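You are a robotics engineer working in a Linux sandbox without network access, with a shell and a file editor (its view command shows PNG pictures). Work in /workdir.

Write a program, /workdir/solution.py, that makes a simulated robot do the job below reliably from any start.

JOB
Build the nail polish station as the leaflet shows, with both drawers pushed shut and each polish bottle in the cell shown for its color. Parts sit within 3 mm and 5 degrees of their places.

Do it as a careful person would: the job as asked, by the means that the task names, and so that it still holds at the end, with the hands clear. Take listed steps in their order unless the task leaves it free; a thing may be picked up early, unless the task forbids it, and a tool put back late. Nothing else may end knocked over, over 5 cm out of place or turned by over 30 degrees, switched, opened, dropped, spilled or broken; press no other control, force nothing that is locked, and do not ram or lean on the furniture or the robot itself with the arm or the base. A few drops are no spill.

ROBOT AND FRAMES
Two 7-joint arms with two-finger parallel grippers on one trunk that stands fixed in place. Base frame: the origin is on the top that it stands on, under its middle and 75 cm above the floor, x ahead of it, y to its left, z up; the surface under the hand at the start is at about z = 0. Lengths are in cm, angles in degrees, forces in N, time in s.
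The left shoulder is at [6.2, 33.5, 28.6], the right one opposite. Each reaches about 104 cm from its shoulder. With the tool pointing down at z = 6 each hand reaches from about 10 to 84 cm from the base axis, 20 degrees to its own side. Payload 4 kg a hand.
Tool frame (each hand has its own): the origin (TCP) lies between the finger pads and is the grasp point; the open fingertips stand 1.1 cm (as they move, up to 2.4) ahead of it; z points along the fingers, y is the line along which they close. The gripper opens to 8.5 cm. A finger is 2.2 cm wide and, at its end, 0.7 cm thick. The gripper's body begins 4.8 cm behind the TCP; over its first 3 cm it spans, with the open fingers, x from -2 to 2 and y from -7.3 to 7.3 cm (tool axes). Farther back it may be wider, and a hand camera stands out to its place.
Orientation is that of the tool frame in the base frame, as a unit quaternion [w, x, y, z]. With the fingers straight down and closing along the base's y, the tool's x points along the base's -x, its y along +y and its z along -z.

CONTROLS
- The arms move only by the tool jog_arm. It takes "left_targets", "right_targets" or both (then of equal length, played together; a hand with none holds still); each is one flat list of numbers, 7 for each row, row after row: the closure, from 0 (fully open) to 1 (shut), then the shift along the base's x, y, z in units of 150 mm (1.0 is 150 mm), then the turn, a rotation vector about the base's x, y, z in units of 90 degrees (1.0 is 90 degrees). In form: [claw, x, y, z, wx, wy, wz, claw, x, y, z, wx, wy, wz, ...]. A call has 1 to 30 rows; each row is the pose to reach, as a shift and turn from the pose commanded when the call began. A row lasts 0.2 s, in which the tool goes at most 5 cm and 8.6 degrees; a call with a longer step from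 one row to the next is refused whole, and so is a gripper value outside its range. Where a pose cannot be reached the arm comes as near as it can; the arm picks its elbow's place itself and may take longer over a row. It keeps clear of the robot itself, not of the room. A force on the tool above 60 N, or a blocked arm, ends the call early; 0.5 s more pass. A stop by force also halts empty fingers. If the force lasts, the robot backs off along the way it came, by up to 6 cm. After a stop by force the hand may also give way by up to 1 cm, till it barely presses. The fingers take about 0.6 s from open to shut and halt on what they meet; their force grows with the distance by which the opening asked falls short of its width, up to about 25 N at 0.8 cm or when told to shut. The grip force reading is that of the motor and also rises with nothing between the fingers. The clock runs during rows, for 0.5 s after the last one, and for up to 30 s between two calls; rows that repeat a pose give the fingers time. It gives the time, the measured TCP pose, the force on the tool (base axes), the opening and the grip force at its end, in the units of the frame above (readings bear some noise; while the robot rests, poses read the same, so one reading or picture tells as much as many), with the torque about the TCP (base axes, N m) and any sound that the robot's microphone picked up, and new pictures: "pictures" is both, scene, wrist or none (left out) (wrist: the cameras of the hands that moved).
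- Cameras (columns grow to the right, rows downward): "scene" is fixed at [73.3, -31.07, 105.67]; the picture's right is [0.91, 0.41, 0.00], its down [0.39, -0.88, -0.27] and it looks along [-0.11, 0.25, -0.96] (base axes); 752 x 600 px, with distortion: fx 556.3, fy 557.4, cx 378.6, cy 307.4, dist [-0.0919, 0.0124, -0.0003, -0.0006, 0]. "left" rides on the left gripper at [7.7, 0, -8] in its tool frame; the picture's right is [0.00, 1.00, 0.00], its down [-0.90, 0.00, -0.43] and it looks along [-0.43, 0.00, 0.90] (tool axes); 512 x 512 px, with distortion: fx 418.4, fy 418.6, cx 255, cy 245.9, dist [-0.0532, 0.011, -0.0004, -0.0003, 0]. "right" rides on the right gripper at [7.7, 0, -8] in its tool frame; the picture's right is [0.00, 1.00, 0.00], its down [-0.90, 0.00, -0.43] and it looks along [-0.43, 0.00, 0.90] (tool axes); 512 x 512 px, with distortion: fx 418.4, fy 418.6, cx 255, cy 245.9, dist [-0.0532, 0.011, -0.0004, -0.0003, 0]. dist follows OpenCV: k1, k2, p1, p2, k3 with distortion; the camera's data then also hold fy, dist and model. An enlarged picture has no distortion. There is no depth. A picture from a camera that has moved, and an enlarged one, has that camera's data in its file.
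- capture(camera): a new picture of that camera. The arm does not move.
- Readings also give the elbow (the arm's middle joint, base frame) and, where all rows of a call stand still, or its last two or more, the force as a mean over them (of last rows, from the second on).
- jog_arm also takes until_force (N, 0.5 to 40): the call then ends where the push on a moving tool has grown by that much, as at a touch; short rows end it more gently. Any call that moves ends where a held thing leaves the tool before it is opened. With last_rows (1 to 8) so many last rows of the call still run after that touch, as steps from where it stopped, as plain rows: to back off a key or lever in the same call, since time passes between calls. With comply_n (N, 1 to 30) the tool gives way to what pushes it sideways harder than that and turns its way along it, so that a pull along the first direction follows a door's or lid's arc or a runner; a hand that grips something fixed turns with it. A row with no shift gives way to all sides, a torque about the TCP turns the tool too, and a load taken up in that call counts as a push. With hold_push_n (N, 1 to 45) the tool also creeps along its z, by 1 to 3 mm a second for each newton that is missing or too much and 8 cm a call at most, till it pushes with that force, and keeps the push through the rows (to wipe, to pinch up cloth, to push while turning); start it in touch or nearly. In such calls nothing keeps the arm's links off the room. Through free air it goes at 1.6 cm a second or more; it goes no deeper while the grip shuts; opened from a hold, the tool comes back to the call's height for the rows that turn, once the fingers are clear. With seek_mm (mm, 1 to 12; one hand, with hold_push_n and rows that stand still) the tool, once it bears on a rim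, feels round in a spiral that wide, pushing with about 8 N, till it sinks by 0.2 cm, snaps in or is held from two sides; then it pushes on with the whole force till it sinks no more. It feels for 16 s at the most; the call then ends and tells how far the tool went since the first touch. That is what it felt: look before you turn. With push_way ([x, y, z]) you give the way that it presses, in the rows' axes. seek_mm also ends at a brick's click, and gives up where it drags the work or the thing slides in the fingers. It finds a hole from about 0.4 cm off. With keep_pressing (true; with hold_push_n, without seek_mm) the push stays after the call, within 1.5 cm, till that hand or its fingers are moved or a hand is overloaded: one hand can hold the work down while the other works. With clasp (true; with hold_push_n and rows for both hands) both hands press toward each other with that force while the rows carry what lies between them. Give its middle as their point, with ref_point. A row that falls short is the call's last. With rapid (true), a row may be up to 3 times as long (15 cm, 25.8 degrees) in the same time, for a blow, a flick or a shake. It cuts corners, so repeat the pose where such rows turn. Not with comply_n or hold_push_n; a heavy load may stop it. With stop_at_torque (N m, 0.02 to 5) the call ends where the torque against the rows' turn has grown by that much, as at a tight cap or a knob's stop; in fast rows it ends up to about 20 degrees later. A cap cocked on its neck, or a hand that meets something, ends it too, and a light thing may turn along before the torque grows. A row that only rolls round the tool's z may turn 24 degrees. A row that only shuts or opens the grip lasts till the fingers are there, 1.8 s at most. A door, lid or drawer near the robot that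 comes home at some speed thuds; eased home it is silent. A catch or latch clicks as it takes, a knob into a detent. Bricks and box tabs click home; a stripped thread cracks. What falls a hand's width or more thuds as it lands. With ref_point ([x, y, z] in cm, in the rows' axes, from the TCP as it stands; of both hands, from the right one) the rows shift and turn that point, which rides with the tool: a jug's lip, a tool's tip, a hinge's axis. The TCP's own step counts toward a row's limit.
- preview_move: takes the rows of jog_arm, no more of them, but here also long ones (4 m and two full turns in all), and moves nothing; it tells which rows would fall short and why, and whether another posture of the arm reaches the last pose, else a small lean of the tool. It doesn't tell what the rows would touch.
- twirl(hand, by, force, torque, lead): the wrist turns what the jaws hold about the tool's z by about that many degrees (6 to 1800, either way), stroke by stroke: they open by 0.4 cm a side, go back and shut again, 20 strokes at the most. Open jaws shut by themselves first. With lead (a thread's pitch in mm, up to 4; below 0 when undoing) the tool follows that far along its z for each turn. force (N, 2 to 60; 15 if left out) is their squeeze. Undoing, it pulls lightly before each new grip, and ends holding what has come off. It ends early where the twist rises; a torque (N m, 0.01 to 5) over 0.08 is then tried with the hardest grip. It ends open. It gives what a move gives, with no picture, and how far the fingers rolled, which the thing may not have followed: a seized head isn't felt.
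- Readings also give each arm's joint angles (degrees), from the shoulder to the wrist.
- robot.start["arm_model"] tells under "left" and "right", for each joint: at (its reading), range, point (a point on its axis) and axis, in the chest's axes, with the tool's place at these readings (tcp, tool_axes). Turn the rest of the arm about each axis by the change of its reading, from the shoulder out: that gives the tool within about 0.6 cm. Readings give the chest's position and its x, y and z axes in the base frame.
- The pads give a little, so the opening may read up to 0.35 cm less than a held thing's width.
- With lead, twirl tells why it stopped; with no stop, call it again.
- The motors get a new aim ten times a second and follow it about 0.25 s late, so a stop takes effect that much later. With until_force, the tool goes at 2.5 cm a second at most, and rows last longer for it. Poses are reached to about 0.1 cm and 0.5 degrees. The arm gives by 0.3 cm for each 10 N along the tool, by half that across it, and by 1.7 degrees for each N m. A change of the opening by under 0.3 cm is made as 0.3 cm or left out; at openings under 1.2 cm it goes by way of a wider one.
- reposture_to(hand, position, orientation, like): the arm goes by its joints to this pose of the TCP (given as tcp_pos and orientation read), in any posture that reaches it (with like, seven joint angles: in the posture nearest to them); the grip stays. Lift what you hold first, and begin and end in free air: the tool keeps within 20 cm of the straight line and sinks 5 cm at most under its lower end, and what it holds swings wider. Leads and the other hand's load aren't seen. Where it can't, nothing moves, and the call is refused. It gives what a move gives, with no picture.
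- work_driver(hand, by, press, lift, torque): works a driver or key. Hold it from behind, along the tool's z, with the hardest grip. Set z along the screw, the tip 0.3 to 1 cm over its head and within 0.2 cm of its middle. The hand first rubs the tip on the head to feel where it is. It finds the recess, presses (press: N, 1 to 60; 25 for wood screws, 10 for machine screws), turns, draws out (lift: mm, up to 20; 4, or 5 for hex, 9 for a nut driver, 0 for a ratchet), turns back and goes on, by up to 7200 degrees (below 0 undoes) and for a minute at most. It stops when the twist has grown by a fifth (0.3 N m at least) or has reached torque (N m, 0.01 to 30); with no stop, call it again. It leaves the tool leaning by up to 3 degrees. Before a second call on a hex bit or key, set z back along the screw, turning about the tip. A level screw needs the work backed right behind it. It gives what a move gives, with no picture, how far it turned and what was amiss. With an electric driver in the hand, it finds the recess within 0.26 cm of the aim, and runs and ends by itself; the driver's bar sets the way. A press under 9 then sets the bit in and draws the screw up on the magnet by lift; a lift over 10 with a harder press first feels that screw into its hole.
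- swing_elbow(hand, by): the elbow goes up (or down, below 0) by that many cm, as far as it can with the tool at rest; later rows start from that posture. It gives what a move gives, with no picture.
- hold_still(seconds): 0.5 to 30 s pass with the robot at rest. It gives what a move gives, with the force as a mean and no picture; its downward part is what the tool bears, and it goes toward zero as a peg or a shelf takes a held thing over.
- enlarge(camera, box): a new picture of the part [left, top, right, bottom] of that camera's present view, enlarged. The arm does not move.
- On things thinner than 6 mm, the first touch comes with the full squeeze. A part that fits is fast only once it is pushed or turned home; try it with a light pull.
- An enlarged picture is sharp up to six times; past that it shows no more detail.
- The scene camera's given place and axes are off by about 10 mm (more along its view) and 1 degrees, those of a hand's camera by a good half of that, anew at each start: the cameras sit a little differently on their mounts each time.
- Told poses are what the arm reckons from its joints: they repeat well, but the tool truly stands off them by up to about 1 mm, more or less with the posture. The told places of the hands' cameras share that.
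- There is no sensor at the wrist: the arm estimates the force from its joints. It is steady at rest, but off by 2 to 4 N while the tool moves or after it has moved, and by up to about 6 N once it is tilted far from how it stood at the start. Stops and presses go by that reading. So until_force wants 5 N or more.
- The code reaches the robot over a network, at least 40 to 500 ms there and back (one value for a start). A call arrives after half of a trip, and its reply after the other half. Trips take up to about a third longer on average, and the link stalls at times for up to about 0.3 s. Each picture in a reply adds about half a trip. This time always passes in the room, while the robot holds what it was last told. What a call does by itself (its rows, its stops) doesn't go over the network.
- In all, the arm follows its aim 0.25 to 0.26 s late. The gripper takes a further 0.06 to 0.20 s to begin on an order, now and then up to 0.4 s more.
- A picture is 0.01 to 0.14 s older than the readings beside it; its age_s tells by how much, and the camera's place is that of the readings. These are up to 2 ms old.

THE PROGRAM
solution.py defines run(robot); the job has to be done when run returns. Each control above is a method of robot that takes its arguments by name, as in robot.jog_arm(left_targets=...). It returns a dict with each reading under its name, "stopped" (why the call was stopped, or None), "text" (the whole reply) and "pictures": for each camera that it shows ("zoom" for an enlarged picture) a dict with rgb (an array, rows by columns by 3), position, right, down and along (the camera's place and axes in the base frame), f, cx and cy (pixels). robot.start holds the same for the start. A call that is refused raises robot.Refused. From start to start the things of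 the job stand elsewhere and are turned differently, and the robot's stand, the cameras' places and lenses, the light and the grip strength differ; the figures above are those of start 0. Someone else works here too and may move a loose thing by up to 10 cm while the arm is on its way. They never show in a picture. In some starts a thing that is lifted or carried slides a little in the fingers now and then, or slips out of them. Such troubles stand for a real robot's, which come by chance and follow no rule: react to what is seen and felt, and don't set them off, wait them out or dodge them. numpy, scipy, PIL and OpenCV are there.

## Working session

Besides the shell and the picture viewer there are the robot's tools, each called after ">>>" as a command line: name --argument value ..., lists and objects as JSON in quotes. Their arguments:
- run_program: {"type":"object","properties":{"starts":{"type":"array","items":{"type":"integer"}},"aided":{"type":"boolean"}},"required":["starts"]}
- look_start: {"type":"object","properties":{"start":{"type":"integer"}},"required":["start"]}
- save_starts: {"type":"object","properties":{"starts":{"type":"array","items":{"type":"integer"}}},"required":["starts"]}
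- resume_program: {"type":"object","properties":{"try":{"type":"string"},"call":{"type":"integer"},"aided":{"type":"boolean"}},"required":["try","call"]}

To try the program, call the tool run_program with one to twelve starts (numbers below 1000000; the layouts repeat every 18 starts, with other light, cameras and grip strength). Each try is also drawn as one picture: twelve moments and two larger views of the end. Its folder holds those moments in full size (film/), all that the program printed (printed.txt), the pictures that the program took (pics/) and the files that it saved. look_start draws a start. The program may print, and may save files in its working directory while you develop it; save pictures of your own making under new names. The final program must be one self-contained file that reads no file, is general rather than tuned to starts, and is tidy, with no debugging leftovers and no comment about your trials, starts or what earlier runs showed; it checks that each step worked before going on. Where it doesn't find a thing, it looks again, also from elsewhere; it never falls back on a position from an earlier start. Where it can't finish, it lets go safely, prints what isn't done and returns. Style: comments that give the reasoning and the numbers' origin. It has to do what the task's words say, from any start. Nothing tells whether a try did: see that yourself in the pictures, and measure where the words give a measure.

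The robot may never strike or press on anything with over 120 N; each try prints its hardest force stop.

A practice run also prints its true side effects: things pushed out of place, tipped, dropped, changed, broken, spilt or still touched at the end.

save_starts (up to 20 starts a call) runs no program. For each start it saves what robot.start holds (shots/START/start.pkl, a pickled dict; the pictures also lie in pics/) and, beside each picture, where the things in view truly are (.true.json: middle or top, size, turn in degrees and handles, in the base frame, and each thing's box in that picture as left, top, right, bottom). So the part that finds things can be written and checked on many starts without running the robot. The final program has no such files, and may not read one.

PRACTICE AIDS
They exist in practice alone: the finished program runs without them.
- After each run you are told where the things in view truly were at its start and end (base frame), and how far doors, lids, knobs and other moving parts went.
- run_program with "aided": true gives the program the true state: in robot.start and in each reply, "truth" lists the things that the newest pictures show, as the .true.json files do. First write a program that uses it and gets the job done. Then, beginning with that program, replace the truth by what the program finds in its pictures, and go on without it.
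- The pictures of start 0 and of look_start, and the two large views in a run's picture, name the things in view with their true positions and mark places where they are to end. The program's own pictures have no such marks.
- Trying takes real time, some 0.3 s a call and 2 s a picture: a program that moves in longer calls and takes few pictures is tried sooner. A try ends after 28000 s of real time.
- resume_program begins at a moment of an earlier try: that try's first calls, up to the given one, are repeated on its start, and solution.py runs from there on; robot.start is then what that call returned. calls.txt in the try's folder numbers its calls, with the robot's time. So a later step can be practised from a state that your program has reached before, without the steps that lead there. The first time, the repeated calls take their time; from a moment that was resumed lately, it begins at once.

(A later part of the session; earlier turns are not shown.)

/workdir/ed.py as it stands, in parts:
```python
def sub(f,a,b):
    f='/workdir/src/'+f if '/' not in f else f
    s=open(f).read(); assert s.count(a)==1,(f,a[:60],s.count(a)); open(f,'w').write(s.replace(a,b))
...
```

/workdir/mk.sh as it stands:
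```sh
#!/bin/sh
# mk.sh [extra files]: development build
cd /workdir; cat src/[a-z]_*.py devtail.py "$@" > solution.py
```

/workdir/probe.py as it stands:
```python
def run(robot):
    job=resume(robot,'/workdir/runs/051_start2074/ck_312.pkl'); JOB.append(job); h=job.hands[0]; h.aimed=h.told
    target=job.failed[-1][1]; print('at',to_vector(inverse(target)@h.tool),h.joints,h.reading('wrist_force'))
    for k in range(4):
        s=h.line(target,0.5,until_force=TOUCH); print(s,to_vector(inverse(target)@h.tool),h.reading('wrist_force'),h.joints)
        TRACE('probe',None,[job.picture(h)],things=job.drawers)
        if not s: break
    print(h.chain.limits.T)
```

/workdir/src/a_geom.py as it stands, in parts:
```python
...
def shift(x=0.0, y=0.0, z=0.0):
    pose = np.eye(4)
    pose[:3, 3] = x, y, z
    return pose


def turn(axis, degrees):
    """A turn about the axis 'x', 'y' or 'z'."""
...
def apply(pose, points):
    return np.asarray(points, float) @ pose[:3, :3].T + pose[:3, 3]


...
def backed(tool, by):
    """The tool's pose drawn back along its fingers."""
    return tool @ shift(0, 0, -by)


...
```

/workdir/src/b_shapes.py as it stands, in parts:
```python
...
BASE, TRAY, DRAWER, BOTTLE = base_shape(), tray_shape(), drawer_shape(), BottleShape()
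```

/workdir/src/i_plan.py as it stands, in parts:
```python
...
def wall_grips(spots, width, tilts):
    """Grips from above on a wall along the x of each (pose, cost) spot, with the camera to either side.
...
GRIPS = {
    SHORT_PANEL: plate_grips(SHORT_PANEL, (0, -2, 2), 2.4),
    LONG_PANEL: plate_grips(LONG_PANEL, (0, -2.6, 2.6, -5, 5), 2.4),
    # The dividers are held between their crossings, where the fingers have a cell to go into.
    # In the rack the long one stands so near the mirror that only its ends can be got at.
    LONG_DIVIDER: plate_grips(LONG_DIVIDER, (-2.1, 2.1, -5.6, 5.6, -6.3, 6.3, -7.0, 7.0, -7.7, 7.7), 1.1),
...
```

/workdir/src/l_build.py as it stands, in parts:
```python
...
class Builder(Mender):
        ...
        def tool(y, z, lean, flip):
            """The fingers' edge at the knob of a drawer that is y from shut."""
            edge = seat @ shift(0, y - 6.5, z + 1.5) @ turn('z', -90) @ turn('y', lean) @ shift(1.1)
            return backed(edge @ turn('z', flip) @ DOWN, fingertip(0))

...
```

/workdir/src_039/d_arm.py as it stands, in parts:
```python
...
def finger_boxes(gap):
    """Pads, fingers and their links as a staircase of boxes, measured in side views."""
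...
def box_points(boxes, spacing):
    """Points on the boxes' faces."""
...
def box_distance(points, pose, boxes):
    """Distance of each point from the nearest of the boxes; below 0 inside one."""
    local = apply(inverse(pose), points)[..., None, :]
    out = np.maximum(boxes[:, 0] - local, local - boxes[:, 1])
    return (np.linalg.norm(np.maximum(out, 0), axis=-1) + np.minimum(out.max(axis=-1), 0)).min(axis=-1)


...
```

```bash
cd /workdir; sed -i 's/s=h.line(target,0.5,until_force=TOUCH)/s=h.line(target,0.5,until_force=(8,12,16,20)[k])/' probe.py; ./mk.sh probe.py; grep -n "until_force" src/*.py | cut -c1-170; sed -n 215,415p src/j_handle.py
```

```text
src/d_arm.py:236:                if stopped := self.line(pose, until_force=20):
src/j_handle.py:126:        taker.line(target, 0.5, until_force=TOUCH)
src/j_handle.py:156:        if hand.line(target, 0.5, until_force=TOUCH) and apart(hand.tool, target)[0] > 0.5:
src/j_handle.py:161:            hand.line(backed(target, -0.8), 0.1, until_force=TOUCH)
src/j_handle.py:303:        hand.glide(poses + [raised(tool, -extra)], until_force=TOUCH + 20 * weave)
src/j_handle.py:325:            stopped = hand.glide(poses, until_force=1.5 * TOUCH)
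src/j_handle.py:409:                if hand.nudge((0, 0, -thing.radius - 8), 0.8, until_force=TOUCH):
src/k_mend.py:101:            if hand.line(shift(*plate.middle - seen) @ pose, 0.5, until_force=TOUCH):
src/k_mend.py:141:        hand.line(behind, 1.0, until_force=TOUCH)
src/k_mend.py:143:        hand.nudge((0, 0, -1.1), 0.1, until_force=TOUCH)
src/k_mend.py:145:        hand.nudge(end[:3, 3] - behind[:3, 3], 0.5, until_force=TOUCH)
src/l_build.py:185:        stopped = plan.hand.line(way[-1] @ plan.grip.tool, 0.6, until_force=25)     # it slides at 10 to 20 N
src/l_build.py:244:        hand.nudge(self.base.pose[:3, 1] * (goal[1, 3] - way[1, 3]), 0.3, until_force=TOUCH)
src/l_build.py:276:        stopped = hand.line(self.base.pose @ shift(0, 0.5) @ shut, 0.5, until_force=TOUCH)
            return (0.8 if thing.shape in PLATES else 0.2) * abs(sight @ plan.place.tools[-1][:2, 1])

        watcher, busy = self.other(plan.hand), [self.body(plan.hand), plan.place]
        if not self.go_and_see(watcher, self.viewpoints(watcher, points, (32, 45, 58), (26, 34), busy, merit, [thing])):
            self.park(watcher)

    def move(self, hand, target, pace=3.0):
        if stopped := hand.line(target, pace):
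            raise Trouble(f'the {hand.name} arm was stopped: {stopped}')

    def carry(self, hand, pose, pace=1.5):
        """Move the held thing straight to a pose."""
        self.move(hand, pose @ inverse(hand.in_hand), pace)

    def side_view(self, hand, things):
        """A close picture of things by the hand: from the other hand, or failing that the scene camera."""
        watcher, points = self.other(hand), np.concatenate([thing.corners for thing in things])
        x, y, depth = apply(inverse(watcher.tool @ CAMERA), points.mean(axis=0))
        return self.close_up(watcher if depth < 45 and max(abs(x), abs(y)) < 0.5 * depth else None, points)

    def both_views(self, hand, things):
        return [self.picture(hand), self.side_view(hand, things)]

    def third_view(self, plan, anchor, way):
        """A picture from yet another side. One camera alone judges distance only to 2 mm or so."""
        part = plan.hand.held
        self.watch(plan, part, anchor.pose @ way, unlike=self.side_view(plan.hand, [part, anchor]))
        view = self.side_view(plan.hand, [part, anchor])
        self.watch(plan, part, anchor.pose @ way)
        return view

    def fit_anchor(self, views, anchor):
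        """Fit an anchor that may have been nudged. It also ties the other cameras to the first."""
        self.base.pose = levelled(self.base.pose, 0)
        anchor.believe(anchor.pose, (0.3, 0.3, 0.15, 0.3, 0.3, 1))
        share = track(views, anchor, NUDGES, self.things)
        if share > 0.96:
            return
        # The arms may disagree by a divider's thickness, which traps one of the views at the wrong edges.
        kept = [(item, item.pose, item.prior) for item in [anchor] + [view.mount for view in views[1:]]]
        reconcile(views, anchor, NUDGES[:1], self.things)
        again = track(views, anchor, [], self.things)
        TRACE('reconcile', anchor, [], share, again, to_vector(inverse(kept[0][1]) @ anchor.pose))  # DEV
        if again < share + 0.02:
            for item, pose, prior in kept:
                item.pose, item.prior = pose, prior

    def confirm(self, views, thing, least):
        """Raise Trouble unless that share of the thing's edges is where it should be, and nearly so in each view."""
        shares, counts = np.array([support(view, thing, self.things, 0.08) for view in views]).T
        TRACE('confirm', thing, [], shares, counts)  # DEV
        if (shares - least) @ counts < 0 or np.any(shares[counts >= 30] < least - 0.15):
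            raise Trouble(f'the {thing.name} is not where it should show in the pictures')

    def measure(self, hand, anchor, more_views=()):
        """See where the held thing and the anchor truly are."""
        part, anchors = hand.held, [anchor] if anchor else []
        part.pose = hand.tool @ hand.in_hand
        views = [*self.both_views(hand, [part, *anchors]), *more_views]
        if anchor:
            self.fit_anchor(views, anchor)
        # Between flat pads a thing can only slide and swivel; the rest is the cameras' error.
        wobble = 1.5 if part.shape not in PLATES else 0.4 if hand.grip.width < 1 else 5.0
        pads = Thing('pads', Shape([]), hand.tool @ PADS @ hand.slip, (0.3, 0.06, 0.3, wobble, 3, wobble))
        part.sit_in(pads, inverse(hand.grip.tool @ PADS))
        track(views, pads, SLIDES, self.things, anchors)
        part.sit_in(None)
        slip = to_vector(inverse(hand.tool @ PADS) @ pads.pose)
        TRACE('measure', part, views, slip, to_vector(inverse(views[1].mount.prior) @ views[1].mount.pose), things=[part, *anchors])  # DEV
        self.confirm(views, part, 0.55)
        hand.slip = from_vector(slip * (1, 0, 1, 0, 1, 0))
        hand.in_hand = inverse(hand.tool) @ part.pose
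        if anchor:
            self.confirm(views, anchor, 0.55)

    def let_go(self, hand, opening):
        hand.set_gap(opening)
        if hand.held:
            hand.held.pose, hand.held = hand.tool @ hand.in_hand, None
        self.move(hand, backed(hand.tool, RETREAT), 1.0)

    def lower(self, hand, goal, extra=0.25, weave=0.0):
        """Lower the held thing onto the goal till it touches, if asked circling a little to ease a jam."""
        tool = goal @ inverse(hand.in_hand)
        above = max(hand.tool[2, 3] - tool[2, 3] - 0.15, 0)
        heights = np.linspace(above, -extra, 24 if weave else min(int(above / 0.3) + 3, 29))
        poses = [shift(weave * np.cos(0.8 * k), weave * np.sin(0.8 * k), height) @ tool
                 for k, height in enumerate(heights)]
        hand.glide(poses + [raised(tool, -extra)], until_force=TOUCH + 20 * weave)
        TRACE('lower', hand.held, [], weave, hand.tool[2, 3] - tool[2, 3], hand.reading('wrist_force'))  # DEV

    def feed(self, hand, mouth, end):
        """Lead a held plate 4 mm into its slot or grooves: the corner at one end first, then the other.

        The fits leave 0.5 mm a side, no more than arm and cameras are off. With the plate aslant, each
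        corner has only its sideways place to find, and weaving by 1.5 mm on the way down finds that.
        """
        length, weave = hand.held.shape.size[0], 0.15 * np.sin(np.arange(1, 25) * np.pi / 4)
        corner = shift(end * length / 2)

        def tool(along, aside, height, rise, swing):
            """The leading corner shifted; the other one raised, and swung aside, about it."""
            return (mouth @ shift(end * along, aside, height) @ corner @ turn('z', np.degrees(swing / length))
                    @ turn('y', end * np.degrees(rise / length)) @ inverse(hand.in_hand @ corner))

        # The first corner comes in short of its end, and is then pushed up to it to make room for the second.
        first = [tool(-0.13, aside, height, 0.8, 0) for aside, height in zip(weave, np.linspace(0.15, -0.4, 24))]
        second = [tool(0.07, 0, -0.4, rise, swing) for swing, rise in zip(weave, np.linspace(0.6, 0, 24))]
        self.move(hand, tool(-0.13, 0, 0.3, 0.8, 0), 0.8)
        for poses in (first, [tool(0.07, 0, -0.4, 0.7, 0)] * 3 + second):
            stopped = hand.glide(poses, until_force=1.5 * TOUCH)
            TRACE('feed', hand.held, [], end, to_vector(inverse(mouth) @ hand.tool @ hand.in_hand), hand.reading('wrist_force'), stopped and stopped[:20])  # DEV
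            if stopped:
                break

    def bring(self, part, anchor, ways):
        """Fetch a part to the beginning of one of the ways. Returns the plan and that way."""
        plan = self.lift(part, anchor, ways, self.plan)
        hand, way = plan.hand, ways[plan.way]
        self.travel(hand, placed(anchor, way[0]) @ inverse(hand.in_hand))
        self.watch(plan, part, placed(anchor, way))
        self.measure(hand, anchor)
        self.carry(hand, placed(anchor, way[0]))
        checkpoint(self, 'over ' + part.name)  # DEV
        return plan, way

    def insert(self, part, anchor, seat, depth, clear):
        """Put a part into its seat in the anchor, depth below the rim. It comes in clear cm over the seat."""
        ways = np.array([[raised(twin, clear), raised(twin, depth), twin] for twin in twins(part.shape, seat)])
        plan, way = self.bring(part, anchor, ways)
        hand, seat = plan.hand, way[-1]
        near_end = 1 if hand.grip.tool[0, 3] > 0 else -1
        for attempt, guess in enumerate(GUESSES):
            self.carry(hand, raised(anchor.pose @ seat, depth + 0.8), 0.8)
            # The tray hides the base from the camera of the hand that holds it.
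            unsure = part.shape is TRAY or attempt > 1
            self.measure(hand, anchor, [self.third_view(plan, anchor, way)] if unsure else [])
            goal = belongs(part, anchor, seat) @ guess
            if part.shape in PLATES:
                self.feed(hand, raised(goal, depth), near_end * (-1) ** attempt)
            else:
                self.carry(hand, raised(goal, depth + 0.4))
                self.lower(hand, goal)
            if self.sink(hand, anchor, seat, depth):
                self.let_go(hand, hand.grip.opening)
                return self.verify(hand, part, anchor, seat)
            self.move(hand, raised(hand.tool, max((anchor.pose @ seat - part.pose)[2, 3] + depth + 0.8, 0.5)), 0.5)
        raise Trouble(f'the {part.name} does not go in')

    def sink(self, hand, anchor, seat, depth):
        """If the held part has got past the rim, lower it the rest of the way. Returns whether it is down."""
        for weave in (0, 0.1, 0.2, None):
            self.measure(hand, anchor)
            goal = belongs(hand.held, anchor, seat)
            aside, high = off_by(hand.held, goal)
            TRACE('home', hand.held, [], aside, high, to_vector(inverse(anchor.pose @ seat) @ hand.held.pose))  # DEV
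            if weave is None or not SEATED < high < depth - 0.12:
                return -0.3 < high <= SEATED and aside < 0.5
            self.lower(hand, goal, weave=weave)

    def verify(self, hand, part, anchor, seat):
        """See whether the part that was let go sits in its seat, and count it to the anchor if so."""
        part.sit_in(None, anchor.pose @ seat)
        views = self.both_views(hand, [part, anchor])
        self.fit_anchor(views, anchor)
        part.believe(anchor.pose @ seat, (0.2, 0.2, 0.3, 2, 2, 1))
        track(views, part, SLIDES, self.things, [anchor])
        aside, high = off_by(part, belongs(part, anchor, seat))
        TRACE('verify', part, views, aside, high, to_vector(inverse(anchor.pose @ seat) @ part.pose), things=[part, anchor])  # DEV
        self.confirm(views, anchor, 0.65)
        self.confirm(views, part, 0.72)
        # With one edge up on a panel, the tray leans by 2 degrees.
        if aside > 0.45 or abs(high) > 0.27 or part.shape is TRAY and (high > SEATED or lean_of(part.pose) > 1.1):
            raise Trouble(f'the {part.name} does not sit in its place')
        part.sit_in(anchor, seat)

    def set_down(self, thing, poses):
        """Put a thing on the table or the mat, at one of the poses."""
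        plan, (_, above, pose) = self.bring(thing, None, set_down_ways(poses))
        hand = plan.hand
        self.carry(hand, above)
        self.measure(hand, None)
        self.lower(hand, pose, 0.5)
        self.let_go(hand, hand.grip.opening)
        if not self.refit(hand, thing):
            self.locate(thing)

    def lay_down(self, hand):
        """However a thing sits in the fingers: lower it onto a free spot till it touches, and let go."""
        thing, attitude = hand.held, make_pose((0, 0, 0), hand.tool[:3, :3])
        for spot, spin in itertools.product(self.free_spots(thing), (0, 45, -45, 90, -90, 180)):
            above = spot @ shift(0, 0, thing.radius + 8) @ turn('z', spin) @ attitude
            if self.route(hand, above) and hand.chain.solve(spot @ shift(0, 0, 3) @ turn('z', spin) @ attitude)[1] > 0:
                self.travel(hand, above)
                if hand.nudge((0, 0, -thing.radius - 8), 0.8, until_force=TOUCH):
                    self.let_go(hand, hand.grip.opening)
                    return thing.lose()
                self.move(hand, above)      # nothing there would bear it
        raise Trouble(f'there is no place to lay the {thing.name}')
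```

>>> resume_program --try "051_start2074" --call 309

```text
start 2074: the program ran to its end; ended at 658 s after 8 calls; force stops 0; side effects: none; picture: runs/053_start2074/film.png
truly, at the start (base frame, cm): station base middle [48.8, -5.1, 0.9], turned 25.0 degrees; short panel middle [81.2, -29.1, 3.1], turned 135.0 degrees; short panel middle [75.5, -23.5, 3.1], turned 135.0 degrees; short panel middle [69.9, -17.8, 3.1], turned 135.0 degrees; long panel middle [68.2, -27.9, 3.1], turned 135.0 degrees; bamboo tray middle [14.7, 7.8, 2.8], turned -47.0 degrees; small drawer middle [35.3, 11.8, 2.7], turned -101.0 degrees; small drawer middle [24.4, 27.9, 2.5], turned -142.0 degrees; long divider middle [65.4, -30.8, 1.9], turned 135.0 degrees; short divider middle [78.3, -26.3, 1.9], turned 135.0 degrees; short divider middle [72.7, -20.6, 1.9], turned 135.0 degrees; short divider middle [67.0, -15.0, 1.9], turned 135.0 degrees; polish bottle middle [76.7, -9.8, 4.8], turned -130.0 degrees; polish bottle middle [32.2, 32.6, 4.4], turned -41.0 degrees; polish bottle middle [45.4, 23.9, 4.4], turned -152.0 degrees; polish bottle middle [83.7, -34.2, 3.6], turned 99.0 degrees
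truly, at the end (base frame, cm): station base middle [48.6, -0.6, 0.9], turned 42.0 degrees; short panel middle [55.1, 5.3, 3.5], turned -139.0 degrees; short panel middle [41.9, -6.4, 3.5], turned -138.0 degrees; short panel middle [48.5, -0.5, 3.5], turned -138.0 degrees; bamboo tray middle [48.1, -0.1, 7.8], turned 42.0 degrees; small drawer middle [45.6, -3.8, 3.7], turned 41.0 degrees; small drawer middle [22.7, 33.8, 1.9], turned -175.0 degrees; long divider middle [65.4, -30.8, 1.9], turned 135.0 degrees; short divider middle [78.3, -26.3, 1.9], turned 135.0 degrees; short divider middle [72.7, -20.6, 1.9], turned 135.0 degrees; short divider middle [67.0, -15.0, 1.9], turned 135.0 degrees; polish bottle middle [76.7, -9.8, 4.8], turned -130.0 degrees; polish bottle middle [32.2, 32.6, 4.4], turned -41.0 degrees; polish bottle middle [45.4, 23.9, 4.4], turned -152.0 degrees; polish bottle middle [83.7, -34.2, 3.6], turned 99.0 degrees; polish bottle middle [23.3, 15.5, 4.4], turned -167.0 degrees
at [0.43 -0.37 -2.75 0.05 -0.12 -0.11] [-49.2 29.3 -6.2 138.7 -30.2 31.7 -21.9] [0.6 -2.5 -1.2]
stopped in row 2 (left hand): the force on the tool changed by as much as was asked; the commanded pose now lies on the row's line, as far along as the tool got [0.44 -0.36 -2.59 0.05 -0.12 -0.11] [1.1 -2.9 -2.3] [-49.1 29.5 -6.3 138.8 -30.5 31.3 -21.7]
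stopped in row 3 (left hand): the force on the tool changed by as much as was asked; the commanded pose now lies on the row's line, as far along as the tool got [0.42 -0.39 -2.51 -0.03 -0.01 0.01] [0.9 -2.7 -2.5] [-48.7 29.5 -6.2 138.9 -30.6 31 -21.9]
stopped in row 3 (left hand): the force on the tool changed by as much as was asked; the commanded pose now lies on the row's line, as far along as the tool got [0.35 -0.29 -2.4 0.06 0.03 -0.12] [0.7 -1 -2.8] [-48.4 29.7 -6.2 138.9 -30.8 30.9 -22]
stopped in row 3 (left hand): the force on the tool changed by as much as was asked; the commanded pose now lies on the row's line, as far along as the tool got [0.38 -0.27 -2.29 0.09 0.05 -0.1] [0.6 -0.8 -3.2] [-48.3 29.8 -6.2 139 -31 30.7 -21.8]
[[-175 -126 -175 2 -175 -117 -175]
 [175 126 175 145 175 117 175]]
```

```bash
cd /workdir; python3 cat.py runs/053_start2074/tr/001_probe.jpg runs/053_start2074/tr/004_probe.jpg; sed -n 1,175p src/i_plan.py; grep -n "DRAWER\b" src/b_shapes.py; grep -n "def finger_boxes" -B12 -A22 src/*.py | cut -d- -f3- | cut -c1-130
```

```text
# --------------------------------------------------------------------------
# Choosing a hand and a grip that work both where a thing is and where it has to go.
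# --------------------------------------------------------------------------

class Grip:
    """A way to hold a thing, given by the pose of the shut fingertips in the thing's frame."""

    def __init__(self, tips, width, cost):
        self.tool = backed(tips, fingertip(width))
        self.width, self.cost = width, cost
        self.opening = min(width + 1.6, FULL_GAP)       # 8 mm a side: several times the cameras' error


def wall_grips(spots, width, tilts):
    """Grips from above on a wall along the x of each (pose, cost) spot, with the camera to either side.

    Flat pads leave one freedom, the tilt along the wall. It lends reach and gets around tall things.
    """
    return [Grip(pose @ turn('y', tilt) @ turn('z', flip) @ DOWN, width, cost + abs(tilt) / 30)
            for pose, cost in spots for tilt in tilts for flip in (0, 180)]


def plate_grips(shape, places, bite):
    _, thickness, height = shape.size
    return wall_grips([(shift(x, 0, height - bite), abs(x) / 5) for x in places], thickness, range(-36, 37, 12))


GRIPS = {
    SHORT_PANEL: plate_grips(SHORT_PANEL, (0, -2, 2), 2.4),
    LONG_PANEL: plate_grips(LONG_PANEL, (0, -2.6, 2.6, -5, 5), 2.4),
    # The dividers are held between their crossings, where the fingers have a cell to go into.
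    # In the rack the long one stands so near the mirror that only its ends can be got at.
    LONG_DIVIDER: plate_grips(LONG_DIVIDER, (-2.1, 2.1, -5.6, 5.6, -6.3, 6.3, -7.0, 7.0, -7.7, 7.7), 1.1),
    SHORT_DIVIDER: plate_grips(SHORT_DIVIDER, (-2.1, 2.1), 1.7),
    MIRROR: plate_grips(MIRROR, (0, -2.5, 2.5), 2.6),
    TRAY: (wall_grips([(shift(0, 4.425, 1.7), 0)], 2.85, range(-24, 25, 12))
           + wall_grips([(shift(0, -5.425, 1.7), 1.5)], 0.85, range(-24, 25, 12))),
    # Near its front, a drawer can be slid in half way before the hand comes up against the tray.
    DRAWER: (wall_grips([(shift(x, -2.9, 1.5) @ turn('z', 90), 0) for x in (-3.8, 3.8)], 0.4, range(-24, 25, 12))
             + wall_grips([(shift(x, -4.8, 1.5), 1.0) for x in (-2.2, 2.2)], 0.4, range(-24, 25, 12))),
    # A bottle is held by its cap. The steep tilts take a lying one so that it can be stood up.
    BOTTLE: ([Grip(shift(0, 0, 4.9) @ turn('y', tilt) @ DOWN, 1.45, abs(tilt) / 30) for tilt in (0, -15, 15)]
             + [Grip(shift(0, 0, 5.7) @ turn('y', tilt) @ DOWN @ shift(0, 0, 0.75), 1.45, abs(tilt) / 30)
                for tilt in (-30, 30, -40, 40, -50, 50, -60, 60)]
             + [Grip(shift(0, 0, 5.7) @ turn('y', tilt) @ DOWN @ shift(0, 0, 0.5), 1.45, 3.5)
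                for tilt in (-75, 75, -90, 90)]
             + [Grip(shift(0, 0, 2.0) @ turn('y', tilt) @ DOWN @ shift(0, 0, 0.7), 3.4, 3.0)
                for tilt in (-90, 90, -110, 110, -130, 130)]
             # End to end, for one that lies along something tall.
             + [Grip(shift(0, 0, 3.6) @ turn('y', 90) @ turn('z', flip) @ DOWN @ shift(0, 0, 0.7), 7.2, 4.0)
                for flip in (-90, 90)]),
}


def pinches(plate):
    """Grips from above on the two long edges of a plate that has fallen over: square to its face, or upright."""
    length, up, grips = plate.shape.size[0], plate.pose[2, :3], []
    upright = np.degrees(np.arctan2(-up[1], up[2]))
    square = 90 * np.sign(upright)
    for roll in np.linspace(square, upright, int(abs(upright - square) / 12) + 1):
        frame = shift(*plate.shape.middle) @ turn('x', roll)
        corners = apply(inverse(plate.pose @ frame), plate.corners)
        width, depth = np.ptp(corners[:, 1]), corners[:, 2].min()
        for tilt in (0, -20, 20, -35, 35, -50, 50) if width < FULL_GAP - 1 else ():
            # A corner of the fingertips comes within 2 mm of its lowest edge; the rest is done by touch.
            height = depth + 0.2 + 1.1 * np.sin(np.radians(abs(tilt)))
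            grips += wall_grips([(frame @ shift(x, 0, height), abs(x) / 5 + abs(tilt) / 20)
                                 for x in np.linspace(0.8 - length / 2, length / 2 - 0.8, 7)], width, (tilt,))
    return grips


HOVER = 9.0     # how far back along its fingers the hand stops to look, and how high it lifts
RETREAT = 7.0   # how far it draws back after letting go
STAND_OFF = 14.0    # how far back a hand is clear of the other one at a handover
LANES = Shape([[(-10, 10), (-19.5, -6), (1.5, 10)]]).boxes      # in front of the base: the way in for the drawers
# The finished station, with its bottles.
STATION = Shape([[around(0, 20), around(0, 13.7), (0, 10)], [around(0, 14.5), (-3.5, 2.5), (0, 14)]])


def twins(shape, pose):
    """The poses that look just like the one given."""
    step = 15 if shape is BOTTLE else 360 if shape in (TRAY, DRAWER) else 180
    return np.array([pose @ turn('z', spin) for spin in range(0, 360, step)])


class Plan:
    """hand takes the thing, which lies at start, with grip; pick and place are the arm doing the two ends.

    way is the index of the way along which the thing goes, or for a handover the Meeting.
    """

    def __init__(self, hand, grip, start, way, pick, place, cost):
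        self.hand, self.grip, self.start, self.way = hand, grip, start, way
        self.pick, self.place, self.cost = pick, place, cost


# Where the giving hand holds a thing out, and the grip that the other hand takes on that twin of it.
Meeting = collections.namedtuple('Meeting', 'tool twin grip')


def room_between(giver, taker, relative):
    """The least room between two hands with these grips, while one comes in and the other one leaves."""
    points = apply(relative, hand_points(round(taker.opening, 1), 1.0)[0])
    points = np.concatenate([points, points - 4 * relative[:3, 2], points - 8 * relative[:3, 2], points + 4 * UP])
    return box_distance(points, np.eye(4), np.r_[finger_boxes(round(giver.opening, 1)), HAND_BOXES]).min()


class Planner(Surveyor):
    """Weighs the ways to move a thing by reach, by the tool's lean and by the room they leave."""

    def __init__(self, robot):
        super().__init__(robot)
        self.at_rest = {hand.name: Body(hand, hand.chain.solve(self.rest(hand))[0]) for hand in self.hands}
        self.failed = []    # (hand, tool pose) of the picks that came to nothing in the present step

    @staticmethod
    def postures(hand, tools):
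        """Joint angles and costs for an array of short runs of tool poses; inf where out of reach."""
        runs = tools.reshape(-1, *tools.shape[-3:])
        joints, costs = np.zeros(runs.shape[:2] + (7,)), np.full(len(runs), np.inf)
        lean = np.degrees(np.arccos(np.clip(-runs[:, 0, 2, 2], -1, 1)))
        wrists = runs[:, 0, :3, 3] - hand.chain.wrist_back * runs[:, 0, :3, 2]
        worth = (lean < 63) & (np.linalg.norm(wrists - hand.chain.shoulder, axis=1) < 80)
        if worth.any():
            solved, spare = hand.chain.solve(runs[worth])
            joints[worth] = solved.reshape(-1, runs.shape[1], 7)
            spare = spare.reshape(-1, runs.shape[1]).min(axis=1)
            smooth = np.ptp(joints[worth], axis=1).max(axis=1) < 60     # no joint wraps round on the way
            costs[worth] = np.where(smooth & (spare > SPARE), np.maximum(22 - spare, 0) / 12 + lean[worth] / 60, np.inf)
        return joints.reshape(*tools.shape[:-2], 7), costs.reshape(tools.shape[:-3])

    def roomiest(self, hand, tools, joints, costs, gap, things, limit):
        """Of the runs, the (cost, index, body) that is cheapest once lack of room is added to its cost."""
        best, other = (limit, None, None), self.at_rest[self.other(hand).name]
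        for i in np.argsort(costs)[:40]:
            if costs[i] >= best[0]:
                break
            body = Body(hand, joints[i], tools[i], gap)
            room = body.from_things(things)
            cost = costs[i] + 5 * max(0.7 - room, 0)
            if room > 0.15 and cost < best[0] and body.from_body(other) > ARMS_APART:
                best = (cost, i, body)
        return best

    def best_run(self, tools, gap, things, extra=0.0):
        """The hand that does one of the runs of tool poses best, that run's index, and the arm on it; or None."""
        best, limit = None, np.inf
        for hand in self.hands:
            joints, costs = self.postures(hand, tools)
            costs += extra + np.abs(joints[:, 0] - hand.joints).max(axis=1) / 200
            limit, index, body = self.roomiest(hand, tools, joints, costs, gap, things, limit)
            best = (hand, index, body) if body else best
        return best

    def picks(self, thing):
        """For each hand and grip: the least that the pick can cost, and its runs for the thing's twins."""
        options, grips = [], GRIPS[thing.shape] + (pinches(thing) if self.lies_open(thing) else [])
        for hand in self.hands:
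            grasps = twins(thing.shape, thing.pose) @ np.array([grip.tool for grip in grips])[:, None]
            # A pinch goes right down to the table, so the check ends 3 mm short.
            tools = np.stack([raised(grasps, HOVER), raised(grasps, HOVER / 3), backed(grasps, HOVER),
                              backed(grasps, HOVER / 3), backed(grasps, 0.3)], axis=2)
            joints, costs = self.postures(hand, tools)
            costs += np.abs(joints[:, :, -1] - hand.joints).max(axis=2) / 600      # short swings save time
            for _, tool in filter(lambda pick: pick[0] is hand, self.failed):
                relative = inverse(tool) @ grasps
                costs += 1.5 * ((np.linalg.norm(relative[..., :3, 3], axis=-1) < 3)
                                & (np.trace(relative, axis1=2, axis2=3) > 2 + 2 * np.cos(np.radians(25))))
            options += [(grip.cost + runs[2].min(), hand, grip, runs)
                        for grip, *runs in zip(grips, tools, joints, costs)]
        return sorted(options, key=lambda option: option[0])

    def holds(self, thing, others):
        """Each pick that has room among the others: cost, hand, grip, the twin taken, its pose in the hand, the arm."""
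        for _, hand, grip, runs in self.picks(thing):
223:BASE, TRAY, DRAWER, BOTTLE = base_shape(), tray_shape(), drawer_shape(), BottleShape()

FULL_GAP = 8.52
DOWN = turn('y', 180)       # fingers straight down, closing along y
CAMERA = shift(7.68, 0, -8.02) @ turn('z', 90) @ turn('x', -25.46)     # in the tool frame


def fingertip(gap):
    """How far the fingertips stand ahead of the TCP: the fingers swing on an arc."""
    return float(np.interp(gap, (0, 1.7, 4.3, 6.5, FULL_GAP), (2.42, 2.4, 2.2, 1.8, 1.1)))


@functools.lru_cache
src/d_arm.py:16:def finger_boxes(gap):
    """Pads, fingers and their links as a staircase of boxes, measured in side views."""
    half, tip = gap / 2, fingertip(gap)
    knee, top = half + 3.5, 6.5 + 0.11 * gap
    steps = [(1.1, half, half + 0.65, tip - 3.75, tip), (1.1, half, half + 1.35, tip - 3.9, tip - 0.7),
             (1.5, half, half + 2.4, tip - 4.4, tip - 3.75), (1.6, half, knee, tip - 5.5, tip - 4.3),
             (2.0, half / 2, (2 * knee + top) / 3, tip - 7, tip - 5.5),
             (2.0, 0, (knee + 2 * top) / 3, tip - 8.5, min(tip - 7, -4.8)), (2.0, 0, top, -10, tip - 8.5)]
    return Shape([[(-x, x), sorted((side * y0, side * y1)), (z0, z1)]
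                  for x, y0, y1, z0, z1 in steps for side in (-1, 1)]).boxes


# The gripper's body, the box opposite the camera, the camera, and the arm's own camera housing.
HAND_BOXES = Shape([[(-3.8, 3.8), (-4, 4), (-22, -10)], [(-5.8, -3), (-1.8, 1.8), (-12.3, -8.1)],
                    [(3.5, 9.9), (-1.8, 1.8), (-12.5, -8.3)], [(3, 8.2), (-5.2, 5.2), (-18, -13.5)]]).boxes


def open_pads():
    """The edges of the open pads that a hand's own camera sees: their pale sides, and their rubber faces."""
    shape = Shape([], spacing=0.08)
    for side in (-1, 1):
        for x, y, outward, polarity in ((1.1, 4.39, -1, 1), (1.1, 4.91, 1, 1), (-1.1, FULL_GAP / 2, -1, -1)):
            shape.edge((x, side * y, -2.3), (x, side * y, -0.3), (0, side * outward, 0), polarity)
```

View /workdir/v/a.jpg

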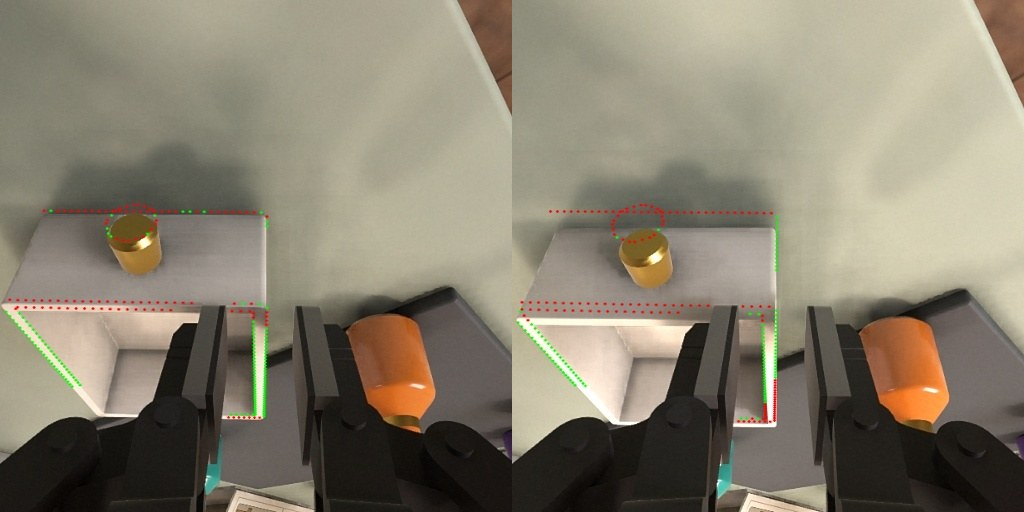

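```bash
cd /workdir; grep -n "def drawer_shape" -A22 src/b_shapes.py; grep -n "def tray_shape" -A26 src/b_shapes.py; cat > t65.py <<'E'
exec(open('dv.py').read())
for shape,name in ((DRAWER,'drawer'),(TRAY,'tray')):
    out=[]
    for g in GRIPS[shape][::2]:
        pts=box_points(finger_boxes(round(g.opening,1))[:4],0.1)
        out.append('%s:%.2f'%(np.round(g.tool[:2,3],1),min(box_distance(apply(backed(g.tool,b),pts),np.eye(4),shape.screens).min() for b in np.arange(0,4,.25))))
    print(name,*out)
E
python3 t65.py; cat runs/04[6]*/trace.txt runs/051*/trace.txt runs/035*/trace.txt | grep "plan drawer" | sed 's/.*\[//; s/\].*//' | awk '{print $1,$2}' | sort | uniq -c; grep -c "met something on the way to the drawer" runs/0[345]*/trace.txt | grep -v ":0"
```

```text
115:def drawer_shape():
116-    xs, ys, zs, wall = around(0, 8.0), around(0, 10.0), (0, 3.8), 0.4
117-    inner_x, inner_y = around(0, 8.0 - 2 * wall), around(0, 10.0 - 2 * wall)
118-    shape = Shape([[xs, ys, (0, wall)], [xs, (ys[0], inner_y[0]), zs], [xs, (inner_y[1], ys[1]), zs],
119-                   [(xs[0], inner_x[0]), ys, zs], [(inner_x[1], xs[1]), ys, zs],
120-                   [around(0, 1.4), (-6.4, -5.0), around(1.9, 1.4)]])
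121-    shape.rim(xs, ys, zs[1], polarity=1, trim=0.2)
122-    shape.rim(inner_x, inner_y, zs[1], hole=True, polarity=1)
123-    shape.rim(xs, ys, 0.12, trim=0.2)       # rounded off, so the shadow begins a little way up
124-    ring = np.array([(np.cos(angle), 0, np.sin(angle)) for angle in np.radians(np.arange(0, 361, 45))])
125-    for a, b in zip(ring, ring[1:]):
126-        shape.edge((0, -6.35, 1.9) + 0.76 * a, (0, -6.35, 1.9) + 0.76 * b, unit(a + b))
127-    shape.screens = shape.boxes[:-1]        # the knob's box would hide the knob's own rim
128-    return shape
129-
130-
131-def plate_shape(length, thickness, height, notches=(), notched_top=True):
132-    """A flat part on edge. Notches are 0.45 wide and go half way through its height."""
133-    xs, ys = around(0, length), around(0, thickness)
134-    shape = Shape([[xs, ys, (0, height)]])
135-    notched, whole = (height, 0.0) if notched_top else (0.0, height)
136-    shape.rim(xs, ys, whole)
137-    shape.uprights(xs, ys, (0, height))
100:def tray_shape():
101-    xs, ys, zs = around(0, 19.4), around(0, 11.7), (0, TRAY_TOP)
102-    shape = Shape([[xs, ys, (0, WELL_FLOOR)], [xs, (ys[0], WELL_Y[0]), zs], [xs, (WELL_Y[1], ys[1]), zs],
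103-                   [(xs[0], WELL_X[0]), ys, zs], [(WELL_X[1], xs[1]), ys, zs]])
104-    shape.rim(xs, ys, TRAY_TOP, trim=0.5)
105-    shape.rim(xs, ys, 0.0, trim=0.5)
106-    shape.rim(WELL_X, WELL_Y, TRAY_TOP, hole=True, polarity=1)
107-    shape.rim(around(0, 12.1), around(MIRROR_SLOT_Y, 0.55), TRAY_TOP, hole=True, polarity=1)
108-    for side in (0, 1):
109-        shape.groove((WELL_X[side], GROOVE_Y, TRAY_TOP), (2 * side - 1, 0, 0))
110-        for x in GROOVES_X:
111-            shape.groove((x, WELL_Y[side], TRAY_TOP), (0, 2 * side - 1, 0))
112-    return shape
113-
114-
115-def drawer_shape():
116-    xs, ys, zs, wall = around(0, 8.0), around(0, 10.0), (0, 3.8), 0.4
117-    inner_x, inner_y = around(0, 8.0 - 2 * wall), around(0, 10.0 - 2 * wall)
118-    shape = Shape([[xs, ys, (0, wall)], [xs, (ys[0], inner_y[0]), zs], [xs, (inner_y[1], ys[1]), zs],
119-                   [(xs[0], inner_x[0]), ys, zs], [(inner_x[1], xs[1]), ys, zs],
120-                   [around(0, 1.4), (-6.4, -5.0), around(1.9, 1.4)]])
121-    shape.rim(xs, ys, zs[1], polarity=1, trim=0.2)
122-    shape.rim(inner_x, inner_y, zs[1], hole=True, polarity=1)
123-    shape.rim(xs, ys, 0.12, trim=0.2)       # rounded off, so the shadow begins a little way up
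124-    ring = np.array([(np.cos(angle), 0, np.sin(angle)) for angle in np.radians(np.arange(0, 361, 45))])
125-    for a, b in zip(ring, ring[1:]):
126-        shape.edge((0, -6.35, 1.9) + 0.76 * a, (0, -6.35, 1.9) + 0.76 * b, unit(a + b))
drawer [-3.8 -3.9]:-0.20 [-3.8 -3.4]:0.08 [-3.8 -2.9]:0.60 [-3.8 -2.4]:0.63 [-3.8 -1.9]:0.69 [3.8 -3.9]:-0.20 [3.8 -3.4]:0.08 [3.8 -2.9]:0.60 [3.8 -2.4]:0.63 [3.8 -1.9]:0.69 [-3.2 -4.8]:-0.20 [-2.7 -4.8]:-0.17 [-2.2 -4.8]:0.30 [-1.7 -4.8]:0.33 [-1.2 -4.8]:0.41 [1.2 -4.8]:0.41 [1.7 -4.8]:0.33 [2.2 -4.8]:0.30 [2.7 -4.8]:-0.17 [3.2 -4.8]:-0.20
tray [-0.9 4.4]:0.39 [-0.5 4.4]:0.62 [-0 4.4]:0.83 [0.5 4.4]:0.62 [0.9 4.4]:0.39 [-1 -5.4]:0.32 [-0.5 -5.4]:0.54 [-0 -5.4]:0.77 [0.5 -5.4]:0.54 [1 -5.4]:0.32
      1 -3.18 -4.8
     38 -3.8 -2.9
      2 -3.8 -3.88
      1 1.22 -4.8
      3 3.8 -2.4
     32 3.8 -2.9
runs/051_start2074/trace.txt:3
```

```bash
cd /workdir; python3 - <<'E'
from ed import *
sub('i_plan.py','''    DRAWER: (wall_grips([(shift(x, -2.9, 1.5) @ turn('z', 90), 0) for x in (-3.8, 3.8)], 0.4, range(-24, 25, 12))
             + wall_grips([(shift(x, -4.8, 1.5), 1.0) for x in (-2.2, 2.2)], 0.4, range(-24, 25, 12))),
''','''    # Fingers that lean toward a corner have to stand farther from it, or they land on the next wall.
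    DRAWER: ([grip for y, tilts in ((-2.9, (0, 12, 24)), (-2.4, (-12,)), (-1.8, (-24,))) for grip in
              wall_grips([(shift(x, y, 1.5) @ turn('z', 90), 0) for x in (-3.8, 3.8)], 0.4, tilts)]
             + wall_grips([(shift(-2.2, -4.8, 1.5), 1.0)], 0.4, (0, 12, 24))
             + wall_grips([(shift(2.2, -4.8, 1.5), 1.0)], 0.4, (0, -12, -24))),
''')
E
python3 t65.py; sed -n 1,199p src/l_build.py
```

```text
drawer [-3.8 -2.9]:0.60 [-3.8 -2.4]:0.63 [-3.8 -1.9]:0.69 [3.8 -2.9]:0.60 [3.8 -2.4]:0.63 [3.8 -1.9]:0.69 [-3.8 -2.9]:0.57 [3.8 -2.9]:0.57 [-3.8 -2.8]:0.52 [3.8 -2.8]:0.52 [-2.2 -4.8]:0.30 [-1.7 -4.8]:0.33 [-1.2 -4.8]:0.41 [2.2 -4.8]:0.30 [1.7 -4.8]:0.33 [1.2 -4.8]:0.41
tray [-0.9 4.4]:0.39 [-0.5 4.4]:0.62 [-0 4.4]:0.83 [0.5 4.4]:0.62 [0.9 4.4]:0.39 [-1 -5.4]:0.32 [-0.5 -5.4]:0.54 [-0 -5.4]:0.77 [0.5 -5.4]:0.54 [1 -5.4]:0.32
# --------------------------------------------------------------------------
# The leaflet's steps.
# --------------------------------------------------------------------------

SLOT_FLOOR = 0.8
# The middle panel goes in first: the base can be dragged by it.
PANEL_SEATS = {side: shift(*SHORT_SLOTS[k], SLOT_FLOOR) @ turn('z', 90)
               for side, k in (('middle', 1), ('left', 0), ('right', 2))}
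TRAY_SEAT = shift(0, 0.6, 5.8)
DRAWER_SEATS = [shift(x, 0.26, BASE_TOP) for x in (-4.4, 4.4)]
# The colour plan, as the leaflet's view from above shows it: the back row, then the front row, from the left.
CELLS = {colour: shift(x, y, WELL_FLOOR)
         for y, row in ((1.1, ('teal', 'blue', 'purple', 'pink')), (-3.1, ('red', 'orange', 'yellow', 'green')))
         for colour, x in zip(row, (-6.35, -2.1, 2.1, 6.35))}
MIRROR_SEAT = shift(0, MIRROR_SLOT_Y, 1.5)
PATIENCE = 10       # mishaps in one step; getting a fallen part back into a good grip may take half of them


def drawn_out(seat, by):
    """A drawer drawn out, its front raised so that its back edge rides on the base and clears the tray."""
    return seat @ shift(0, 5 - by, 0) @ turn('x', -1.5) @ shift(0, -5, 0)


def is_shut(drawer):
    return any(drawer.seat is seat for seat in DRAWER_SEATS)


def drawer_way(seat):
    """From over the tray's height down to the opening, and in till the hand nears the tray."""
    return np.array([[raised(drawn_out(seat, 11.3), 9.5), drawn_out(seat, 11.3), drawn_out(seat, 5.7)]])


class Builder(Mender):
    """Does the leaflet's steps in their order."""

    def __init__(self, robot):
        super().__init__(robot)
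        self.dragged = self.cleared = self.inspected = False

    def steps(self):
        """For each step: what it is, whether it is done, and the function that does it."""
        def put(what, part, anchor, seat, depth, clear):
            return what, part.holder is anchor, functools.partial(self.insert, part, anchor, seat, depth, clear)

        yield 'finding the parts', self.surveyed, self.survey
        if not self.surveyed:
            return
        base, tray, plates = self.base, self.tray, self.plates
        in_base, in_well = BASE_TOP - SLOT_FLOOR, TRAY_TOP - WELL_FLOOR
        # The last figure lifts each part over all that is in the station by then.
        for (side, seat), panel in zip(PANEL_SEATS.items(), plates):
            yield put(f'the {side} panel', panel, base, seat, in_base, 6.5)
            if side == 'middle':
                yield 'room for the drawers', self.dragged, functools.partial(self.drag_base, panel)
                yield 'room round the base', self.cleared, self.clear_round_base
        yield put('the long panel', plates[3], base, shift(0, LONG_SLOT_Y, SLOT_FLOOR), in_base, 6.5)
        yield put('the tray', tray, base, TRAY_SEAT, 0.4, 4.5)
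        for count, which in enumerate(('first', 'second')):
            yield f'the {which} drawer', sum(map(is_shut, self.drawers)) > count, self.next_drawer
        yield put('the long divider', plates[4], tray, shift(0, GROOVE_Y, WELL_FLOOR), in_well, 6.5)
        for side, divider, x in zip(('left', 'middle', 'right'), plates[5:], GROOVES_X):
            seat = shift(x, GROOVE_Y, WELL_FLOOR) @ turn('z', 90)
            yield put(f'the {side} divider', divider, tray, seat, in_well, 6.5)
        for colour, cell in CELLS.items():
            yield put(f'the {colour} bottle', self.bottles[colour], tray, cell, in_well, 8.5)
        yield put('the mirror', plates[8], tray, MIRROR_SEAT, TRAY_TOP - MIRROR_SEAT[2, 3], 8.0)
        yield 'the last look', self.inspected, self.inspect

    def undone(self):
        return [(what, step) for what, done, step in self.steps() if not done]

    def build(self):
        """Always do the first step that isn't done, till all are or one has failed too often."""
        mishap, mishaps, streak = None, collections.Counter(), 0
        while self.undone():
            what, _ = self.undone()[0]
            if mishaps[what] >= PATIENCE:
                return
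            try:
                if isinstance(mishap, NoGrip):
                    self.make_room(mishap.thing, mishap.ways)
                elif mishap and self.surveyed:
                    self.recover(afresh=streak % 3 == 0)
                _, step = self.undone()[0]      # putting things right may have changed what it takes
                step()
                mishap, streak, self.failed = None, 0, []
                checkpoint(self, what)  # DEV
            except Trouble as trouble:
                print(f'{what}: {trouble}')
                TRACE('trouble', None, [self.picture()], str(trouble), things=self.things[-1:])  # DEV
                checkpoint(self, 'trouble')  # DEV
                mishap, streak = trouble, streak + 1 if any(hand.held for hand in self.hands) else 0
                # What three searches of the whole table don't find isn't on it.
                mishaps[what] += 1 if self.surveyed and not isinstance(trouble, Missing) else PATIENCE / 2.5

    def inspect(self):
        """Look at the finished station from the front. What is not in its place after all is done again."""
        self.locate(self.base)
        parts = [thing for thing in self.things if self.in_station(thing)]
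        points = apply(self.base.pose, box_points(STATION.boxes, 4))
        views = [self.close_up(None, points)]

        def in_front(eye):
            return unit(self.base.middle - eye) @ self.base.pose[:3, 1]

        for hand in sorted(self.hands, key=lambda hand: hand.side * self.base.pose[1, 1]):
            busy = [self.body(self.other(hand))]
            if self.go_and_see(hand, self.viewpoints(hand, points, (35, 50), (34, 40), busy, in_front, parts)):
                views.insert(0, self.picture(hand))
                break
        self.fit_anchor(views, self.base)
        TRACE('inspect', self.base, views, *['%s %.2f/%d' % (part.name.split()[-1][:3], *support(views[0], part, self.things, 0.1)) for part in parts])  # DEV
        for drawer in self.drawers if len(views) > 1 else ():       # from above, the tray may hide the knobs
            # White on white, its front tells little; but a drawer that has come out takes its knob along.
            outs = np.arange(0, 8, 0.25)
            shares = np.array([brass(views[0], drawer.pose @ shift(0, -out)).mean() for out in outs])
            TRACE('drawer', drawer, [], shares[:10])  # DEV
            if shares[0] < shares.max() - 0.2:
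                drawer.seat = drawer.seat @ shift(0, -outs[shares.argmax()] - 0.5)
                raise Trouble('a drawer has come out again')
        for bottle in self.bottles.values():
            shares = [share for share in (self.colour_share(view, bottle) for view in views) if not np.isnan(share)]
            if max(shares, default=1) < 0.3:
                bottle.lose()
                raise Trouble(f'the {bottle.name} is not in its cell')
        self.inspected = True

    def finish(self):
        """Leave nothing in the fingers and the hands clear, and tell what isn't done."""
        for hand in self.hands:
            try:
                if hand.held:
                    self.lay_down(hand)
                self.park(hand)
            except Trouble as trouble:
                print(trouble)
        if undone := self.undone():
            print('Not done:', ', '.join(what for what, _ in undone))

    def clear_round_base(self):
        """Move away the bottles that the finished station would shield from the hands."""
        fixed = [thing for thing in self.things if thing.shape in (RACK, MAT, LEAFLET, BASKET, MIRROR)]
        for bottle in self.bottles.values():
            if (box_distance(bottle.middle, self.base.pose, BASE.boxes) < 12
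                    and not any(self.holds(bottle, fixed + [Thing('station', STATION, self.base.pose)]))):
                self.put_aside(bottle)
        self.cleared = True

    def drag_base(self, panel):
        """If something stands where the drawers have to go in, drag the base by a panel to where nothing does."""
        def meets(pose, boxes, thing, margin):
            points = apply(thing.pose, box_points(thing.shape.boxes, 2))
            return box_distance(points, pose, boxes).min() < margin

        start, near = self.base.pose, [thing for thing in self.standing(self.base, panel)
                                       if np.linalg.norm(thing.middle - self.base.middle) < thing.radius + 35]
        stay = [thing for thing in near if thing not in self.plates[:4] and thing.shape not in (TRAY, DRAWER)]
        options = []
        for move in moves(x=(12, 2), y=(12, 2), rz=(30, 10)):
            distance, angle = apart(np.eye(4), move)
            # The pads are too narrow to turn the base on the spot, but it turns readily while it slides.
            if angle <= 3 * distance:
                options.append((distance + angle / 5, start @ move))
        least, way = np.inf, None
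        for effort, pose in sorted(options, key=lambda option: option[0]):
            if effort >= least:
                break
            # Moving a bottle away counts as much as a short drag.
            cost = effort + sum(3 if thing.shape is BOTTLE else np.inf
                                for thing in stay if meets(pose, LANES, thing, 0.2))
            if cost < least and effort < 1:
                least = cost
            elif cost < least and self.within_table(pose[:3, 3]) > 8:
                poses = between(start, pose, 2)
                if (not any(meets(step, BASE.boxes, thing, 1.0) for step in poses[1:] for thing in near)
                        and self.plan_drag(panel, poses @ panel.seat)):
                    least, way = cost, poses @ panel.seat
        TRACE('drag', panel, [], least)  # DEV
        if way is None:
            self.dragged = True
            return
        seat = panel.seat
        plan = self.grasp(panel, None, way, self.plan_drag)
        self.watch(plan, panel, way)
        stopped = plan.hand.line(way[-1] @ plan.grip.tool, 0.6, until_force=25)     # it slides at 10 to 20 N
        TRACE('dragged', panel, [], to_vector(inverse(way[0]) @ way[-1]), plan.hand.reading('wrist_force'), stopped)  # DEV
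        self.let_go(plan.hand, plan.grip.opening)
        self.base.pose = levelled(panel.pose @ inverse(seat), 0)
        self.verify(plan.hand, panel, self.base, seat)
        if stopped:
            raise Trouble('the base met something as it was dragged')
        self.dragged = True

    def plan_drag(self, panel, way):
        """The best Plan to take a panel where it stands, and lead it along the way. None if there is none."""
        # Held right down at the base, the panel isn't levered out of its slot.
        grips = plate_grips(panel.shape, (0, -1.5, 1.5), 3.7)
        if apart(panel.pose, way[0])[0] > 1:
            raise Trouble('the base has moved')
```

```bash
cd /workdir; ./mk.sh full.py; cat full.py
```

```text
def run(robot):
    job=Builder(robot); JOB.append(job); go_on(job)
```

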